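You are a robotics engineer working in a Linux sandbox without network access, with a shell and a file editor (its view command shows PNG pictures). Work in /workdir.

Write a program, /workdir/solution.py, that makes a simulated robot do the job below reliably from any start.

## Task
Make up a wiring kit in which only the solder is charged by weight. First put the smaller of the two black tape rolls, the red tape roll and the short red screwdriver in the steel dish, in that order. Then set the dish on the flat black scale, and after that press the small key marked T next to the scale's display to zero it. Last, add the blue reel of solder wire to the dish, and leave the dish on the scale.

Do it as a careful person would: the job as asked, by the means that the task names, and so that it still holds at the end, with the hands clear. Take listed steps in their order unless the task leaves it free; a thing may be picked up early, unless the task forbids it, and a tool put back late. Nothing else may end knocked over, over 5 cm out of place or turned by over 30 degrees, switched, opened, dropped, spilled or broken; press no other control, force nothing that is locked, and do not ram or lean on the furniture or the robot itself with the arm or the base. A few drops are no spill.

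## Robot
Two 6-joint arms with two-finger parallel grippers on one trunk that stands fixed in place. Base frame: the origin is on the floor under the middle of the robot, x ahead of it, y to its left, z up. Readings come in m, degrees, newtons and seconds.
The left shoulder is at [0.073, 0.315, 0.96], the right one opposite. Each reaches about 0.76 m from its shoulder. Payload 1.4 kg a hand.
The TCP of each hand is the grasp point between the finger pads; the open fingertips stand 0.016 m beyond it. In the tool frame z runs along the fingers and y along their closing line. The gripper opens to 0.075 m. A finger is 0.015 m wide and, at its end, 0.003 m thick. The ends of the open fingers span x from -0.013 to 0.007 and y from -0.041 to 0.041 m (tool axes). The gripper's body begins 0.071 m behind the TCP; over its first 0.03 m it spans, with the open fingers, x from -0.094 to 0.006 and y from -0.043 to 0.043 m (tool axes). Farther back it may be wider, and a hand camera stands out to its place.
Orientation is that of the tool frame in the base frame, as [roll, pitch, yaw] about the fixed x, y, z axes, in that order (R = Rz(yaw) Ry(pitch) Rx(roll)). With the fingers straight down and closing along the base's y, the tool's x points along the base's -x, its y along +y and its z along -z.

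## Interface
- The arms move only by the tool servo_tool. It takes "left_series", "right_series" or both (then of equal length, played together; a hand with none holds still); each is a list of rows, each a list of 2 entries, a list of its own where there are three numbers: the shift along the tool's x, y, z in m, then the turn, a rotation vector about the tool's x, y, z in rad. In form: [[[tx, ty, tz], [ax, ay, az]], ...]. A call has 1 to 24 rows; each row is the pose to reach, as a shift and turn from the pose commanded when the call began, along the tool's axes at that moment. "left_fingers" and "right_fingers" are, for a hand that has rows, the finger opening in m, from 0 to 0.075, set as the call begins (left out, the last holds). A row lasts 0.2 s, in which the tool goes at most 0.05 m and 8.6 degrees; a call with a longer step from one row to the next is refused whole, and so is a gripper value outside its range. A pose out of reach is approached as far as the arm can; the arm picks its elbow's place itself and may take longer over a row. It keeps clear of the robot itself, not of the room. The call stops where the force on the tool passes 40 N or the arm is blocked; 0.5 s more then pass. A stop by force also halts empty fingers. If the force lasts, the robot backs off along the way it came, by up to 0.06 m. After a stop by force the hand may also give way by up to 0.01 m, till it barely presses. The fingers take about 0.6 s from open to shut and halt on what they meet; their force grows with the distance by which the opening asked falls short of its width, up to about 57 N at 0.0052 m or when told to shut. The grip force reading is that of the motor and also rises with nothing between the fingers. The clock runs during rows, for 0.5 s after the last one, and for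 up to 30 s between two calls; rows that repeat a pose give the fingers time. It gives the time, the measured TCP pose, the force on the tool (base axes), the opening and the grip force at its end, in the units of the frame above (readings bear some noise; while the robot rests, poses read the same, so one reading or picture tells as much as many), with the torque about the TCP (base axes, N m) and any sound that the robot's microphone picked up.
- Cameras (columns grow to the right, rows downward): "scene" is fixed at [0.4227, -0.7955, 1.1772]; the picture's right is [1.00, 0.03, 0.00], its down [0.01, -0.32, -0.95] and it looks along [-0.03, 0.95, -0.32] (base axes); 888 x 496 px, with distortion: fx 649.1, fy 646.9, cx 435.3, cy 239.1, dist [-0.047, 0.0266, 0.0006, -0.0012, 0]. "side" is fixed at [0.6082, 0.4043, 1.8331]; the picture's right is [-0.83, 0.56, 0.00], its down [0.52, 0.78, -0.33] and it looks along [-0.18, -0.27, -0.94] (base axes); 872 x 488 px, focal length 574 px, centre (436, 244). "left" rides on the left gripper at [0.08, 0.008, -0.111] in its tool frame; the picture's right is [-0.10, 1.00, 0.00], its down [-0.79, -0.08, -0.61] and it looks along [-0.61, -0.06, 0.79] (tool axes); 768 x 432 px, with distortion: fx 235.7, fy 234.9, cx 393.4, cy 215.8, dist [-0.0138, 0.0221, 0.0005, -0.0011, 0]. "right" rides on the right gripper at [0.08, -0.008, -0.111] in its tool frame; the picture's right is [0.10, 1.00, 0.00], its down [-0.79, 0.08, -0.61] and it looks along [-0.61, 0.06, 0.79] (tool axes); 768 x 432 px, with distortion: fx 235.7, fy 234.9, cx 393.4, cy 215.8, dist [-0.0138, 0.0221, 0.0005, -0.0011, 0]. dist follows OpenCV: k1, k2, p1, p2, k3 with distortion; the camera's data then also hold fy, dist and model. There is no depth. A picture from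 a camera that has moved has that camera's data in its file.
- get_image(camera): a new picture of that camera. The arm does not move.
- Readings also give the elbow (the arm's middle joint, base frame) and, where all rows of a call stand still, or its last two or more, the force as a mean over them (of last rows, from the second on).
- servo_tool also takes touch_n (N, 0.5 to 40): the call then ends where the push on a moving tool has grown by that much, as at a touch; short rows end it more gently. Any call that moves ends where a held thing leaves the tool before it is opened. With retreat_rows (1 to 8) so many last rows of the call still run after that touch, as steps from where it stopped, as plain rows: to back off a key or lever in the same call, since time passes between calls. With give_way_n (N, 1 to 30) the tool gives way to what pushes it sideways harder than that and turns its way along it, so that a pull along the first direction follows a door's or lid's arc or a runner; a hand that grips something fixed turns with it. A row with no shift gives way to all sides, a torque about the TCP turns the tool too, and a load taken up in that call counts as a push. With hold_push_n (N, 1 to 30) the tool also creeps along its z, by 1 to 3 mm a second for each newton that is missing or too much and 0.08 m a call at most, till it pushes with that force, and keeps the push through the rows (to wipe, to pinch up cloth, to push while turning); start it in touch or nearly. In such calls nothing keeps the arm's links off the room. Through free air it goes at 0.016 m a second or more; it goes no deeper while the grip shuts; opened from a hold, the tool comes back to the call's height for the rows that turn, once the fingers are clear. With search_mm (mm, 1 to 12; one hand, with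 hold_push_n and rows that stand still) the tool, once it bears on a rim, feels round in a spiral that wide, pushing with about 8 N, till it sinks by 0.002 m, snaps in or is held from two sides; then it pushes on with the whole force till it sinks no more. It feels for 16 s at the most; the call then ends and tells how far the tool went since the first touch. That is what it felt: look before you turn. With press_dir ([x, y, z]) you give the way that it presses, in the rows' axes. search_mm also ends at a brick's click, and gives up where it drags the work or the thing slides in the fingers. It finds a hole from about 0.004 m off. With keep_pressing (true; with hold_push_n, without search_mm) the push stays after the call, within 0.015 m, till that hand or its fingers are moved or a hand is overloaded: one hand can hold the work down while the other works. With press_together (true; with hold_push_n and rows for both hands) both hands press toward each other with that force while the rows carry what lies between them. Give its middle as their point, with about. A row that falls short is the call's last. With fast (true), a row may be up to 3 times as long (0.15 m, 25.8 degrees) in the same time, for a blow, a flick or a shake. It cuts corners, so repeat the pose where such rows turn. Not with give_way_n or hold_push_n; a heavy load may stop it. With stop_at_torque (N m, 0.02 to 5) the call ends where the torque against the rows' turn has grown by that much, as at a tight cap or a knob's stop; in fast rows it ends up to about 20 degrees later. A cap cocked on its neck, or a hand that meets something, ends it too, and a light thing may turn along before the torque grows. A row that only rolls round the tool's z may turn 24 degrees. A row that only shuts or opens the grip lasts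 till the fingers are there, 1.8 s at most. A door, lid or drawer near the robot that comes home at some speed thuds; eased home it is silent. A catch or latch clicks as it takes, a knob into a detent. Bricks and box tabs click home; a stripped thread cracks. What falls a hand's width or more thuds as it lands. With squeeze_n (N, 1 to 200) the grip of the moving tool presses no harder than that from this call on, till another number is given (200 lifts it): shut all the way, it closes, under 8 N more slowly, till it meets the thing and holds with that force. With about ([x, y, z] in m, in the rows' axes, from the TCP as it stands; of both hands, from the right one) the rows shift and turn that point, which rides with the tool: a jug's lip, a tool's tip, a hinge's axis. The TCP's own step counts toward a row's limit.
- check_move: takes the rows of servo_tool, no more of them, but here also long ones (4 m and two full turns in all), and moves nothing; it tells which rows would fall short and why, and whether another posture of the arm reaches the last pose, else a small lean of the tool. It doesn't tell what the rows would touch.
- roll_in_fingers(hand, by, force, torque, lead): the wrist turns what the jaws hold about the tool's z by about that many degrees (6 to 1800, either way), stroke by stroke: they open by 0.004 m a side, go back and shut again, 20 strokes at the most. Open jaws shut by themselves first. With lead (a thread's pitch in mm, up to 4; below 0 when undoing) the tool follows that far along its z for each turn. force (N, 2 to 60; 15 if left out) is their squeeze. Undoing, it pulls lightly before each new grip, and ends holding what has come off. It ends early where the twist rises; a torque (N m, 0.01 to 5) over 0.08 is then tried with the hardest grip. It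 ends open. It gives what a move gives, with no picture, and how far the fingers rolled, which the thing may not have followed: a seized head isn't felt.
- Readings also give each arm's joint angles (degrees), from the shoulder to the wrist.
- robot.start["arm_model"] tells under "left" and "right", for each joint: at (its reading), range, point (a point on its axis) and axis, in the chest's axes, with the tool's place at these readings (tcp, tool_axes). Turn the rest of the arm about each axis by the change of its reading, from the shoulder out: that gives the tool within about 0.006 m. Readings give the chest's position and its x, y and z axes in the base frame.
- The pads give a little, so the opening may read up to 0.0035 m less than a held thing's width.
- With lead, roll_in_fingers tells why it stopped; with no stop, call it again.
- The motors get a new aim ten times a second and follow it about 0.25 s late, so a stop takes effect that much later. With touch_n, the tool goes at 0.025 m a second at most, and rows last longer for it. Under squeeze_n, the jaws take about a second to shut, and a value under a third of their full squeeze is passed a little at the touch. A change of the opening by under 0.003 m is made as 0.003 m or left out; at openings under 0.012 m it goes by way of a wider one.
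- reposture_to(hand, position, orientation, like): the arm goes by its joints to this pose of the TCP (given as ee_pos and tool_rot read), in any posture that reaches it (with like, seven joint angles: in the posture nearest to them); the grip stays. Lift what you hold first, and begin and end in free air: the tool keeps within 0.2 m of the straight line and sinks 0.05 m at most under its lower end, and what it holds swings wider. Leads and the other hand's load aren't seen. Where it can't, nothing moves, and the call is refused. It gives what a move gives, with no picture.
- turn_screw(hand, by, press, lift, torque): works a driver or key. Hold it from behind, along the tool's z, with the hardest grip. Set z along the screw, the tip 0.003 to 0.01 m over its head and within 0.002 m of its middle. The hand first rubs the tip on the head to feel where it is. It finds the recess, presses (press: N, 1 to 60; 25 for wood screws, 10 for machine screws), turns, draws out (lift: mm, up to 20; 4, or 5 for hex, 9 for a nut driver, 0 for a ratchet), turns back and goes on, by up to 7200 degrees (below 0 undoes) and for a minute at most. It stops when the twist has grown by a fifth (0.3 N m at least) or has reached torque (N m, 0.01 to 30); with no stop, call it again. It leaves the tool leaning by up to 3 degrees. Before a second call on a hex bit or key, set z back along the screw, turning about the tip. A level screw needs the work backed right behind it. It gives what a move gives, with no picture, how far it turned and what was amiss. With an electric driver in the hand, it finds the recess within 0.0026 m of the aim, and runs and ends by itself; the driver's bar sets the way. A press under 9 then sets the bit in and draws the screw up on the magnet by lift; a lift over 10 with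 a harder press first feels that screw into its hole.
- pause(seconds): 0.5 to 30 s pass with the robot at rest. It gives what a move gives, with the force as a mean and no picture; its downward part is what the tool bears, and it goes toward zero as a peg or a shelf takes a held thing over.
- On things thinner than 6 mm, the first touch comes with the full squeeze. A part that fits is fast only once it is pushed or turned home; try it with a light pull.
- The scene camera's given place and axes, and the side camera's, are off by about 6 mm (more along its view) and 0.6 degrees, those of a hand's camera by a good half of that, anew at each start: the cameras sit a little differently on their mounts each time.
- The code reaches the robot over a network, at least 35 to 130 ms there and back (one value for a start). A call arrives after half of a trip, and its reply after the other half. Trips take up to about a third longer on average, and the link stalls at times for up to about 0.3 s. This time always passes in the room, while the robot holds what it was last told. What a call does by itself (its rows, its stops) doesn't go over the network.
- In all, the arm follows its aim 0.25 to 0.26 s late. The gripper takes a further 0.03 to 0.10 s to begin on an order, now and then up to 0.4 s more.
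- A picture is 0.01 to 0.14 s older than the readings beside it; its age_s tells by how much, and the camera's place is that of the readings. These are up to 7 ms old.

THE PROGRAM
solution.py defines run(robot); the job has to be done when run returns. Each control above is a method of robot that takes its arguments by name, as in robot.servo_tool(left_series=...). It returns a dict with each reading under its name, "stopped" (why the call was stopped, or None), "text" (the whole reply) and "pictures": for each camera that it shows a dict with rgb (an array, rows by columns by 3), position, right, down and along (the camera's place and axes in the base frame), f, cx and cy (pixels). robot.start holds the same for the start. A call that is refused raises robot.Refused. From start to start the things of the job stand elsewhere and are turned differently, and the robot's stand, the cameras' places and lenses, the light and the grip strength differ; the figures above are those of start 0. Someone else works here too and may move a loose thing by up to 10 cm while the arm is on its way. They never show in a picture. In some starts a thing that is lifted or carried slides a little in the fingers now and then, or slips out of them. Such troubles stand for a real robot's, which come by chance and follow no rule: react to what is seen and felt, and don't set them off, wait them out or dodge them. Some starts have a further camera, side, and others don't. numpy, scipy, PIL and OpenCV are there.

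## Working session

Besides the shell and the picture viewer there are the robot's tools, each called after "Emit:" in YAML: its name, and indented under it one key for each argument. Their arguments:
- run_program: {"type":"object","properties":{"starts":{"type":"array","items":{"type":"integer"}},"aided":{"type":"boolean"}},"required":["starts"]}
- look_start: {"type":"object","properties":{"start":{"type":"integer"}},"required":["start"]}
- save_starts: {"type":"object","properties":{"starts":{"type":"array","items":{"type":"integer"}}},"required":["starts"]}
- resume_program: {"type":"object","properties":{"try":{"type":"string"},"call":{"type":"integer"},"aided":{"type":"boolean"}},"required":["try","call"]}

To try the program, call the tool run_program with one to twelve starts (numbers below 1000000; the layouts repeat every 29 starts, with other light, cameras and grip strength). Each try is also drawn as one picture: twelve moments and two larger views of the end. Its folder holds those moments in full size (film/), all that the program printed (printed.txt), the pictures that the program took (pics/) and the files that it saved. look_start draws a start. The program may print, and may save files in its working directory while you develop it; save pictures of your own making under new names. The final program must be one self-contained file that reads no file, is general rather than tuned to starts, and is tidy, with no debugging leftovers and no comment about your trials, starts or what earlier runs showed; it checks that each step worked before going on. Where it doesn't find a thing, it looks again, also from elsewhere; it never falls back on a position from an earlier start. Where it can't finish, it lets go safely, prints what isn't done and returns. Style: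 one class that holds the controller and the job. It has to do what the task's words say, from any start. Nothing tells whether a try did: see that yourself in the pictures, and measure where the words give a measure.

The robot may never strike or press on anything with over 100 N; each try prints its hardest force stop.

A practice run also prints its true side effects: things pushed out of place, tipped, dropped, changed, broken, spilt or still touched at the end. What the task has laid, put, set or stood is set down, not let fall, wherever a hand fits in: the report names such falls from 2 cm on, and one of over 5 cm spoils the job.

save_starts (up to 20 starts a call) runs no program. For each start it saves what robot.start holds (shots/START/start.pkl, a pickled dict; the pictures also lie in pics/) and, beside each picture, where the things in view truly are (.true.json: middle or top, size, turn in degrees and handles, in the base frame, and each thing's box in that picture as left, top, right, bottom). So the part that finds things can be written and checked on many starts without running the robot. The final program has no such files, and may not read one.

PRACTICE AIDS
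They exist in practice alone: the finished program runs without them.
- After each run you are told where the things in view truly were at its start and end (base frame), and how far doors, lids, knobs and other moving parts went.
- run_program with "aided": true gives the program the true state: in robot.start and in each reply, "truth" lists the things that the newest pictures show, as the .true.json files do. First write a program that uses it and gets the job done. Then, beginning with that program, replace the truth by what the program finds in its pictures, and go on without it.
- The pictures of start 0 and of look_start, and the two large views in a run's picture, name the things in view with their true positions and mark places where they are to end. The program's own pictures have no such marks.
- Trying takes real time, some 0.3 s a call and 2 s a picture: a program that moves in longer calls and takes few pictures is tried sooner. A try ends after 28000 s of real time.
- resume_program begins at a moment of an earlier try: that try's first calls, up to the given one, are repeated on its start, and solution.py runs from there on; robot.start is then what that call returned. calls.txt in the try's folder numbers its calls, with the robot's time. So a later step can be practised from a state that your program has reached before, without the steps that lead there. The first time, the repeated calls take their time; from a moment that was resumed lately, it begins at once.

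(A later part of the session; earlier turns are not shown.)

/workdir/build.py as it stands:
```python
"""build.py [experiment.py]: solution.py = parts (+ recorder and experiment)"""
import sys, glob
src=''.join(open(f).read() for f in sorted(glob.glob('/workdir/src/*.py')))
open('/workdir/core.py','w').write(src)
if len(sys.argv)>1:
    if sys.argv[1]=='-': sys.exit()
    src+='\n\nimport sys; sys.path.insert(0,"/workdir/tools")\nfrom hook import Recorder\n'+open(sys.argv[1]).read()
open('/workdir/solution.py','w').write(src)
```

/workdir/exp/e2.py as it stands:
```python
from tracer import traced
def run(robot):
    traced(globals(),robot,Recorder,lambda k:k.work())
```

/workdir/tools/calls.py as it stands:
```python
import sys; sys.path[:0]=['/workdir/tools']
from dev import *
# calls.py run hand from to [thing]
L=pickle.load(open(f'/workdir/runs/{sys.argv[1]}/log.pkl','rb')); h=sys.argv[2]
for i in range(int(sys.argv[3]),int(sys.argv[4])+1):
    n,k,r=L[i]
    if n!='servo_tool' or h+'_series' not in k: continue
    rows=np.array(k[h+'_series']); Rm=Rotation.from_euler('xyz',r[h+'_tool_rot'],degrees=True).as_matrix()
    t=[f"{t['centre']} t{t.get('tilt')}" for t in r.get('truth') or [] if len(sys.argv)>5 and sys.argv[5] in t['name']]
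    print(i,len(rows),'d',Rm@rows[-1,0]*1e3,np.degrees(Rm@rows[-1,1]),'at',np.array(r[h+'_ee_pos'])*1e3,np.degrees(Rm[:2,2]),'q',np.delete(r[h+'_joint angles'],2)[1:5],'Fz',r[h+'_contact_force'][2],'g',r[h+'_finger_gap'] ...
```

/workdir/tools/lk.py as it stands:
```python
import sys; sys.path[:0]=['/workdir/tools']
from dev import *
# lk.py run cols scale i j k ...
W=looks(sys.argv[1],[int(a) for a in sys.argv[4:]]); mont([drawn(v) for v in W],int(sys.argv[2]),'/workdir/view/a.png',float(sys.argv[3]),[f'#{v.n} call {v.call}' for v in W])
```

View /workdir/view/a.png

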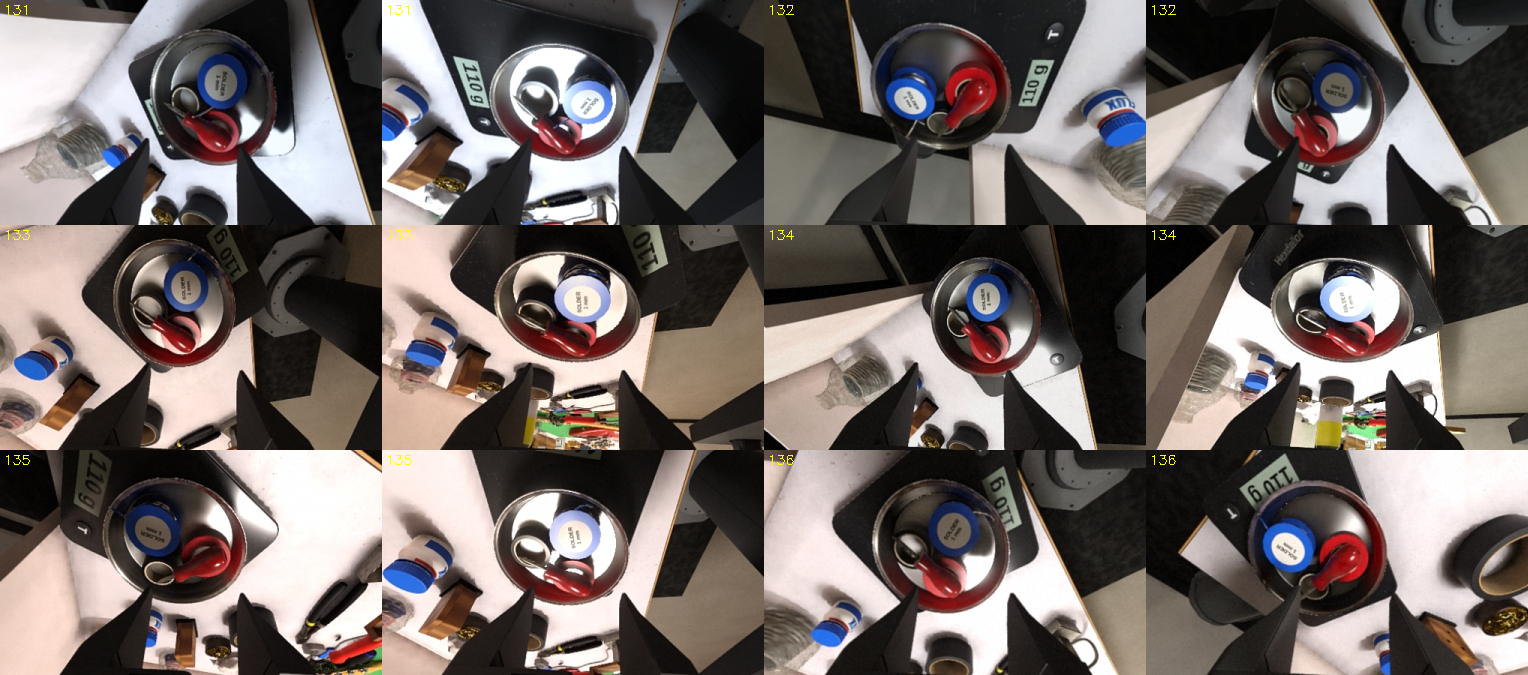

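```bash
cd /workdir && cp solution.py /workdir/final_036.py.bak && python3 build.py exp/e2.py
```

```text
(no output)
```

Emit:
run_program:
  starts: [131,132,133]
  aided: true

```text
start 131: the program ran to its end; ended at 518 s after 285 calls; force stops 0; side effects: none; picture: runs/038_start131/film.png
truly, at the start (base frame, m): insulating tape middle [0.493, 0.308, 0.786], turned -90.0 degrees; steel parts dish middle [0.374, 0.327, 0.783], turned -92.0 degrees; insulating tape middle [0.502, 0.295, 0.768], turned -90.0 degrees; short screwdriver middle [0.682, 0.303, 0.77], turned -99.0 degrees; kitchen scale middle [0.451, -0.158, 0.769], turned 76.0 degrees; kitchen scale tare button middle [0.548, -0.126, 0.779], slid to -0.0 (shut 0.0, open 0.002); solder reel middle [0.415, 0.007, 0.783], turned 62.0 degrees; handle rest middle [0.389, 0.13, 0.808], turned -152.0 degrees; soldering iron middle [0.509, 0.195, 0.837], turned 28.0 degrees; slip-joint pliers middle [0.505, 0.172, 0.768], turned -155.0 degrees; slip-joint pliers handle middle [0.495, 0.146, 0.768], turned to 0.0 degrees (shut 0.0, open 28.0); tape scrap middle [0.547, 0.282, 0.766], turned -90.0 degrees; cloth tape middle [0.579, 0.046, 0.784], turned -90.0 degrees; long-nose pliers handle middle [0.549, 0.348, 0.766], turned to -0.0 degrees (shut 0.0, open 28.0); long-nose pliers middle [0.568, 0.364, 0.766], turned -173.0 degrees; guitar string middle [0.451, 0.509, 0.767]
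truly, at the end (base frame, m): insulating tape middle [0.475, -0.165, 0.801], turned -130.0 degrees; steel parts dish middle [0.437, -0.158, 0.799], turned -92.0 degrees; insulating tape middle [0.428, -0.128, 0.8], turned -105.0 degrees; short screwdriver middle [0.448, -0.141, 0.817], turned -129.0 degrees; kitchen scale middle [0.451, -0.158, 0.769], turned 76.0 degrees; kitchen scale tare button middle [0.548, -0.126, 0.779], slid to -0.0 (shut 0.0, open 0.002); solder reel middle [0.425, -0.186, 0.815], turned 69.0 degrees; guitar string middle [0.451, 0.509, 0.767]; guitar string middle [0.452, 0.577, 0.777]; guitar string middle [0.493, 0.591, 0.776]; guitar neck middle [0.529, 0.56, 0.781], turned -33.0 degrees; guitar string middle [0.438, 0.753, 0.815]; guitar string middle [0.441, 0.757, 0.813]; long-nose pliers middle [0.568, 0.364, 0.766], turned -173.0 degrees; long-nose pliers handle middle [0.549, 0.348, 0.766], turned to -0.0 degrees (shut 0.0, open 28.0); soldering iron middle [0.518, 0.198, 0.835], turned 29.0 degrees
truly, parts that move: kitchen scale tare button slides from 0 (shut) to 2 (open) mm: -0 at the start, -0 to 2 on the way, -0 at the end; slip-joint pliers handle turns from 0 (shut) to 28 (open) degrees: 0 at the start, 0 to 0 on the way, 0 at the end; long-nose pliers handle turns from 0 (shut) to 28 (open) degrees: -0 at the start, -0 to -0 on the way, -0 at the end; sixth tuner key turns from 0 (shut) to 360 (open) degrees: -0 at the start, -0 to -0 on the way, -0 at the end; fifth tuner key turns from 0 (shut) to 360 (open) degrees: -0 at the start, -0 to -0 on the way, -0 at the end; fourth tuner key turns from 0 (shut) to 360 (open) degrees: -0 at the start, -0 to -0 on the way, -0 at the end; second tuner key turns from 0 (shut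) to 360 (open) degrees: -0 at the start, -0 to -0 on the way, -0 at the end
Mishap: the fingers do not hold the red tape as they should
Mishap: the reel is not seen at its place
The wiring kit is made up.

start 132: the program ran to its end; ended at 507 s after 283 calls; force stops 0; side effects: none; picture: runs/038_start132/film.png
truly, at the start (base frame, m): insulating tape middle [0.543, 0.308, 0.786], turned -90.0 degrees; steel parts dish middle [0.424, 0.327, 0.783], turned -92.0 degrees; insulating tape middle [0.552, 0.295, 0.768], turned -90.0 degrees; short screwdriver middle [0.732, 0.303, 0.77], turned -99.0 degrees; kitchen scale middle [0.496, -0.192, 0.769], turned 109.0 degrees; kitchen scale tare button middle [0.559, -0.112, 0.779], slid to -0.0 (shut 0.0, open 0.002); solder reel middle [0.469, 0.032, 0.783], turned -19.0 degrees; handle rest middle [0.439, 0.13, 0.808], turned -152.0 degrees; string offcut middle [0.464, 0.588, 0.763]; soldering iron middle [0.559, 0.195, 0.837], turned 28.0 degrees; guitar string middle [0.501, 0.509, 0.767]; guitar string middle [0.502, 0.577, 0.777]; slip-joint pliers handle middle [0.545, 0.146, 0.768], turned to 0.0 degrees (shut 0.0, open 28.0); slip-joint pliers middle [0.555, 0.172, 0.768], turned -155.0 degrees; guitar string middle [0.543, 0.591, 0.776]; guitar string middle [0.488, 0.753, 0.815]
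truly, at the end (base frame, m): insulating tape middle [0.484, -0.237, 0.801], turned 175.0 degrees; steel parts dish middle [0.474, -0.201, 0.799], turned -144.0 degrees; insulating tape middle [0.493, -0.18, 0.8], turned -95.0 degrees; short screwdriver middle [0.484, -0.206, 0.819], turned 164.0 degrees; kitchen scale middle [0.496, -0.192, 0.769], turned 109.0 degrees; kitchen scale tare button middle [0.559, -0.112, 0.779], slid to -0.0 (shut 0.0, open 0.002); solder reel middle [0.449, -0.204, 0.815], turned 34.0 degrees; guitar string middle [0.501, 0.509, 0.767]; guitar string middle [0.502, 0.577, 0.777]; guitar string middle [0.543, 0.591, 0.776]; guitar neck middle [0.579, 0.56, 0.781], turned -33.0 degrees; guitar string middle [0.488, 0.753, 0.815]; guitar string middle [0.491, 0.757, 0.813]; soldering iron middle [0.566, 0.197, 0.836], turned 29.0 degrees; long-nose pliers middle [0.618, 0.364, 0.766], turned -173.0 degrees; handle rest middle [0.439, 0.13, 0.808], turned -152.0 degrees
truly, parts that move: kitchen scale tare button slides from 0 (shut) to 2 (open) mm: -0 at the start, -0 to 2 on the way, -0 at the end; slip-joint pliers handle turns from 0 (shut) to 28 (open) degrees: 0 at the start, 0 to 0 on the way, 0 at the end; long-nose pliers handle turns from 0 (shut) to 28 (open) degrees: -0 at the start, -0 to -0 on the way, -0 at the end; sixth tuner key turns from 0 (shut) to 360 (open) degrees: -0 at the start, -0 to -0 on the way, -0 at the end; fifth tuner key turns from 0 (shut) to 360 (open) degrees: -0 at the start, -0 to -0 on the way, -0 at the end; third tuner key turns from 0 (shut) to 360 (open) degrees: -0 at the start, -0 to -0 on the way, -0 at the end; second tuner key turns from 0 (shut) to 360 (open) degrees: -0 at the start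, -0 to -0 on the way, -0 at the end
The wiring kit is made up.

start 133: the program ran to its end; ended at 491 s after 268 calls; force stops 0; side effects: none; picture: runs/038_start133/film.png
truly, at the start (base frame, m): insulating tape middle [0.543, 0.258, 0.786], turned -90.0 degrees; steel parts dish middle [0.424, 0.277, 0.783], turned -92.0 degrees; insulating tape middle [0.552, 0.245, 0.768], turned -90.0 degrees; short screwdriver middle [0.732, 0.253, 0.77], turned -99.0 degrees; kitchen scale middle [0.467, -0.239, 0.769], turned -68.0 degrees; kitchen scale tare button middle [0.408, -0.323, 0.779], slid to -0.0 (shut 0.0, open 0.002); solder reel middle [0.396, -0.017, 0.783], turned -120.0 degrees; handle rest middle [0.439, 0.08, 0.808], turned -152.0 degrees; soldering iron middle [0.559, 0.145, 0.837], turned 28.0 degrees; slip-joint pliers middle [0.555, 0.122, 0.768], turned -155.0 degrees; slip-joint pliers handle middle [0.545, 0.096, 0.768], turned to 0.0 degrees (shut 0.0, open 28.0); tape scrap middle [0.597, 0.232, 0.766], turned -90.0 degrees; guitar string middle [0.501, 0.459, 0.767]; long-nose pliers handle middle [0.599, 0.298, 0.766], turned to -0.0 degrees (shut 0.0, open 28.0); long-nose pliers middle [0.618, 0.314, 0.766], turned -173.0 degrees; guitar string middle [0.502, 0.527, 0.777]
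truly, at the end (base frame, m): insulating tape middle [0.516, -0.235, 0.801], turned -47.0 degrees; steel parts dish middle [0.488, -0.22, 0.799], turned -100.0 degrees; insulating tape middle [0.494, -0.19, 0.8], turned 61.0 degrees; short screwdriver middle [0.504, -0.216, 0.819], turned -156.0 degrees; kitchen scale middle [0.467, -0.239, 0.769], turned -68.0 degrees; kitchen scale tare button middle [0.408, -0.322, 0.779], slid to -0.0 (shut 0.0, open 0.002); solder reel middle [0.458, -0.244, 0.815], turned -120.0 degrees; guitar string middle [0.502, 0.527, 0.777]; guitar string middle [0.501, 0.459, 0.767]; guitar string middle [0.543, 0.541, 0.776]; guitar string middle [0.488, 0.703, 0.815]; guitar neck middle [0.579, 0.51, 0.781], turned -33.0 degrees; guitar string middle [0.491, 0.707, 0.813]; guitar string middle [0.483, 0.716, 0.814]; long-nose pliers middle [0.618, 0.314, 0.766], turned -174.0 degrees; long-nose pliers handle middle [0.598, 0.298, 0.766], turned to -0.0 degrees (shut 0.0, open 28.0)
truly, parts that move: kitchen scale tare button slides from 0 (shut) to 2 (open) mm: -0 at the start, -0 to 2 on the way, -0 at the end; slip-joint pliers handle turns from 0 (shut) to 28 (open) degrees: 0 at the start, 0 to 0 on the way, 0 at the end; long-nose pliers handle turns from 0 (shut) to 28 (open) degrees: -0 at the start, -0 to -0 on the way, -0 at the end; sixth tuner key turns from 0 (shut) to 360 (open) degrees: -0 at the start, -0 to -0 on the way, -0 at the end; fifth tuner key turns from 0 (shut) to 360 (open) degrees: -0 at the start, -0 to -0 on the way, -0 at the end
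Mishap: the dish is not seen at its place
The wiring kit is made up.
```

```bash
cd /workdir && a=$(grep -n "put_in_dish red tape" runs/038_start131/log.txt | head -1 | cut -d: -f1); sed -n "$((a+2)),$((a+22))p" runs/038_start131/log.txt | sed 's/^\[\([0-9]*\) [0-9]*s\]/\1/; s/ \+/ /g; s/0\.\([0-9]\{3\}\)[0-9]/.\1/g' | cut -c1-150; python3 - <<'EOF'
import numpy as np
T=[l.split() for l in open('/workdir/runs/037_start131/calls.txt')]
T=[t for t in T if t[0].isdigit()]
prev=0
print(' '.join((f"\n[{t[0]}]" if t[3]=='get_image' else f"{float(t[1])-float(T[i-1][1]):.1f}") for i,t in enumerate(T) if i>46))
EOF
```

```text
76 plan_grasp red tape -> left (.487,.301,.772 h50 lean0 tilt-0) .075 
76 >approach red tape left (.487,.301,.772 h50 lean0 tilt-0) .075
78 travel left (.487,.301,.817 h50 lean0 tilt-0) -> n=2 off=[-3. 0.1 3.9]
79 fingers left .075 -> gap .074 0.1
80 settle left (.487,.301,.817 h50 lean0 tilt-0) .003 -> [-0.7 -0.8 0.1] n=1 lag=[ 2. -0.9 -4. ] F=[1.0, 0.7, 0.2]
81 look left -> #4 q3=72 res=[-0.8 -0.3 -0.8 -0. 0. -0. ]
81 refine red tape [.488,.303,.765 y0 t0,0] 0.90 shift [-0.6 0.9 0. ]
81 confirm red tape -> True 
83 settle left (.487,.302,.800 h50 lean0 tilt-0) .002 .020 -> [-0. 0.3 1.6] n=2 lag=[-2.9 -0.2 -6. ] F=[2.5, 0.8, 1.7]
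84 settle left (.487,.302,.784 h50 lean0 tilt-0) .002 .020 -> [ 0.6 -0.3 -1.3] n=1 lag=[-2.6 -0.5 -7.3] F=[2.6, -0.4, 1.3]
85 settle left (.487,.302,.772 h50 lean0 tilt-0) -> [-0.7 0. 0. ] n=1 lag=[-3.5 -0.5 -7.2] F=[-1.1, -0.1, 2.2]
85 lower left (.487,.302,.772 h50 lean0 tilt-0) .020 -> -.000 
86 fingers left .060 -> gap .061 0.1
87 fingers left .057 -> gap .059 12.8
88 fingers left .054 -> gap .058 24.8
89 fingers left .051 -> gap .058 45.7
90 fingers left 0 -> gap .058 45.9
91 fingers left 0 -> gap .058 46.5
92 fingers left .075 -> gap .074 0.1
92 pick RAISED the fingers do not hold the red tape as they should
92 put_in_dish RAISED the fingers do not hold the red tape as they should
0.8 0.8 
[50] 1.8 1.0 1.0 1.0 0.8 0.8 0.8 0.8 0.8 2.4 5.6 0.8 
[63] 1.8 1.3 1.0 1.0 1.0 2.4 1.0 3.9 
[72] 3.8 
[74] 5.0 3.4 0.8 0.9 
[79] 1.9 0.9 0.8 1.0 1.1 1.1 1.0 1.0 1.3 0.8 1.0 1.3 0.8 2.4 5.3 5.0 5.0 0.8 
[98] 1.8 0.8 1.0 1.1 0.8 1.0 0.8 1.2 1.0 2.4 1.1 4.1 
[111] 4.6 
[113] 5.2 3.8 1.0 0.8 0.8 
[119] 1.4 1.0 1.0 0.9 0.8 1.0 0.8 0.8 0.8 0.8 0.8 0.9 1.0 0.8 0.8 0.8 1.3 1.3 0.8 0.8 0.8 2.6 3.9 3.6 
[144] 1.6 1.3 1.0 0.8 1.4 1.0 2.4 1.0 4.2 
[154] 3.8 
[156] 6.4 1.2 
[159] 1.8 1.2 1.0 1.1 1.3 1.3 0.8 1.0 2.0 4.5 4.0 4.0 0.9 
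[173] 1.6 0.8 1.1 0.8 0.9 0.8 0.8 1.0 0.8 0.8 0.8 0.8 0.8 0.9 1.4 1.0 2.4 1.2 4.8 4.3 4.6 3.2 
[196] 5.1 
[198] 6.0 1.2 0.8 
[202] 1.6 0.8 1.0 0.8 1.0 1.1 0.8 0.9 0.8 1.0 0.8 1.0 0.8 1.1 0.8 3.2 1.2 5.1 
[221] 4.3 
[223] 4.9 
[225] 5.7 1.4 0.8 
[229] 2.0 2.4 0.8 3.8 3.6 4.2 3.2 
[237] 4.2 
[239] 4.3 3.2 3.8 3.6 1.3 
[245] 1.9 0.8 1.3 1.0 0.8 0.8 0.8 0.8 0.8 1.0 1.0 0.9 0.8 0.8 1.3 0.8 2.8 5.4 0.9 
[265] 1.8 1.2 1.0 0.8 0.8 1.1 1.0 2.4 1.0 4.1 
[276] 4.9 
[278] 6.1 4.0
```

```bash
cd /workdir && cat > solution.py <<'EOF'
def run(robot):
    print(robot.start["stopped"], robot.start["left_finger_gap"], robot.start["left_contact_force"])
    robot.get_image(camera="left")
EOF
python3 tools/calls.py 038_start131 left 85 92 | cut -c1-170; python3 tools/lk.py 038_start131 2 1 4 7
```

```text
85 2 d [  0.8  -0.2 -13.3] [-0.1 -0.2 -0.2] at [502.7 294.7 780.9] [ 3.4 -0.6] q [51.9 75.4 49.4 89.2] Fz 2.2 g 0.0749  
86 1 d [0. 0. 0.] [0. 0. 0.] at [500.4 295.1 780.5] [ 2.8 -0.7] q [52.1 75.2 49.9 89.2] Fz 2.4 g 0.0612  
87 1 d [0. 0. 0.] [0. 0. 0.] at [500.4 294.9 780.4] [ 2.8 -0.7] q [52.1 75.2 49.9 89.2] Fz 1.2 g 0.0595  
88 1 d [0. 0. 0.] [0. 0. 0.] at [500.  294.7 780.4] [ 2.7 -0.6] q [52.1 75.2 50.1 89.2] Fz 2.4 g 0.0588  
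89 1 d [0. 0. 0.] [0. 0. 0.] at [499.9 294.3 780.9] [ 2.7 -0.7] q [52.  75.3 50.1 89.1] Fz 4.3 g 0.0581  
90 1 d [0. 0. 0.] [0. 0. 0.] at [499.9 294.3 780.9] [ 2.7 -0.7] q [52.  75.3 50.  89.1] Fz 2.6 g 0.0581  
91 1 d [0. 0. 0.] [0. 0. 0.] at [499.9 294.3 780.9] [ 2.7 -0.7] q [52.  75.3 50.  89.1] Fz 2.2 g 0.0581  
92 1 d [0. 0. 0.] [0. 0. 0.] at [501.6 294.7 779.8] [ 3.2 -0.7] q [52.  75.5 49.3 89.1] Fz 1.9 g 0.0749  
```

View /workdir/view/a.png

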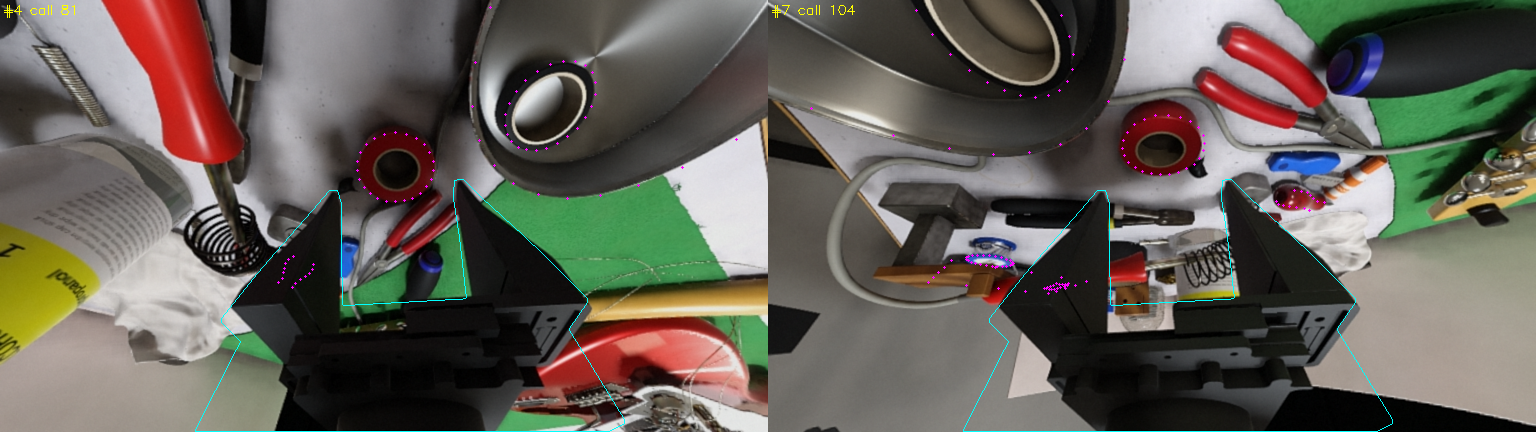

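Emit:
resume_program:
  try: "037_start131"
  call: 91

```text
start 131: the program ran to its end; ended at 180 s after 1 calls; force stops 0; side effects: red tape is still touched; picture: runs/039_start131/film.png
truly, at the start (base frame, m): insulating tape middle [0.493, 0.308, 0.786], turned -90.0 degrees; steel parts dish middle [0.374, 0.327, 0.783], turned -92.0 degrees; insulating tape middle [0.502, 0.295, 0.768], turned -90.0 degrees; short screwdriver middle [0.682, 0.303, 0.77], turned -99.0 degrees; kitchen scale middle [0.451, -0.158, 0.769], turned 76.0 degrees; kitchen scale tare button middle [0.548, -0.126, 0.779], slid to -0.0 (shut 0.0, open 0.002); solder reel middle [0.415, 0.007, 0.783], turned 62.0 degrees; handle rest middle [0.389, 0.13, 0.808], turned -152.0 degrees; soldering iron middle [0.509, 0.195, 0.837], turned 28.0 degrees; slip-joint pliers middle [0.505, 0.172, 0.768], turned -155.0 degrees; slip-joint pliers handle middle [0.495, 0.146, 0.768], turned to 0.0 degrees (shut 0.0, open 28.0); tape scrap middle [0.547, 0.282, 0.766], turned -90.0 degrees; cloth tape middle [0.579, 0.046, 0.784], turned -90.0 degrees; long-nose pliers handle middle [0.549, 0.348, 0.766], turned to -0.0 degrees (shut 0.0, open 28.0); long-nose pliers middle [0.568, 0.364, 0.766], turned -173.0 degrees; guitar string middle [0.451, 0.509, 0.767]
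truly, at the end (base frame, m): insulating tape middle [0.409, 0.325, 0.785], turned -131.0 degrees; steel parts dish middle [0.374, 0.327, 0.783], turned -92.0 degrees; insulating tape middle [0.503, 0.294, 0.768], turned -89.0 degrees; short screwdriver middle [0.682, 0.303, 0.77], turned -99.0 degrees; kitchen scale middle [0.451, -0.158, 0.769], turned 76.0 degrees; kitchen scale tare button middle [0.548, -0.126, 0.779], slid to -0.0 (shut 0.0, open 0.002); solder reel middle [0.415, 0.007, 0.783], turned 62.0 degrees; long-nose pliers handle middle [0.549, 0.348, 0.766], turned to -0.0 degrees (shut 0.0, open 28.0); long-nose pliers middle [0.568, 0.364, 0.766], turned -173.0 degrees; iron stand middle [0.594, 0.255, 0.807], turned -165.0 degrees; slip-joint pliers middle [0.505, 0.172, 0.768], turned -155.0 degrees; pin puller middle [0.618, 0.331, 0.765], turned -156.0 degrees; soldering iron middle [0.512, 0.196, 0.836], turned 29.0 degrees; slip-joint pliers handle middle [0.495, 0.146, 0.768], turned to 0.0 degrees (shut 0.0, open 28.0); large screwdriver middle [0.641, 0.448, 0.773], turned -65.0 degrees; gauge block middle [0.661, 0.327, 0.764], turned -163.0 degrees
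truly, parts that move: kitchen scale tare button slides from 0 (shut) to 2 (open) mm: -0 at the start, -0 to -0 on the way, -0 at the end; slip-joint pliers handle turns from 0 (shut) to 28 (open) degrees: 0 at the start, 0 to 0 on the way, 0 at the end; long-nose pliers handle turns from 0 (shut) to 28 (open) degrees: -0 at the start, -0 to -0 on the way, -0 at the end; sixth tuner key turns from 0 (shut) to 360 (open) degrees: -0 at the start, -0 to -0 on the way, -0 at the end; fifth tuner key turns from 0 (shut) to 360 (open) degrees: -0 at the start, -0 to -0 on the way, -0 at the end; fourth tuner key turns from 0 (shut) to 360 (open) degrees: -0 at the start, -0 to -0 on the way, -0 at the end
None 0.0547 [-0.8, 0.3, 1.7]
```

```bash
cd /workdir && python3 build.py && cmp solution.py /tmp/pure_036.py && echo SAME && wc -l solution.py && ls
```

```text
SAME
1329 solution.py
build.py
core.py
events.pkl
exp
final_036.py.bak
pics
runs
shots
solution.py
src
start0
tools
view
```

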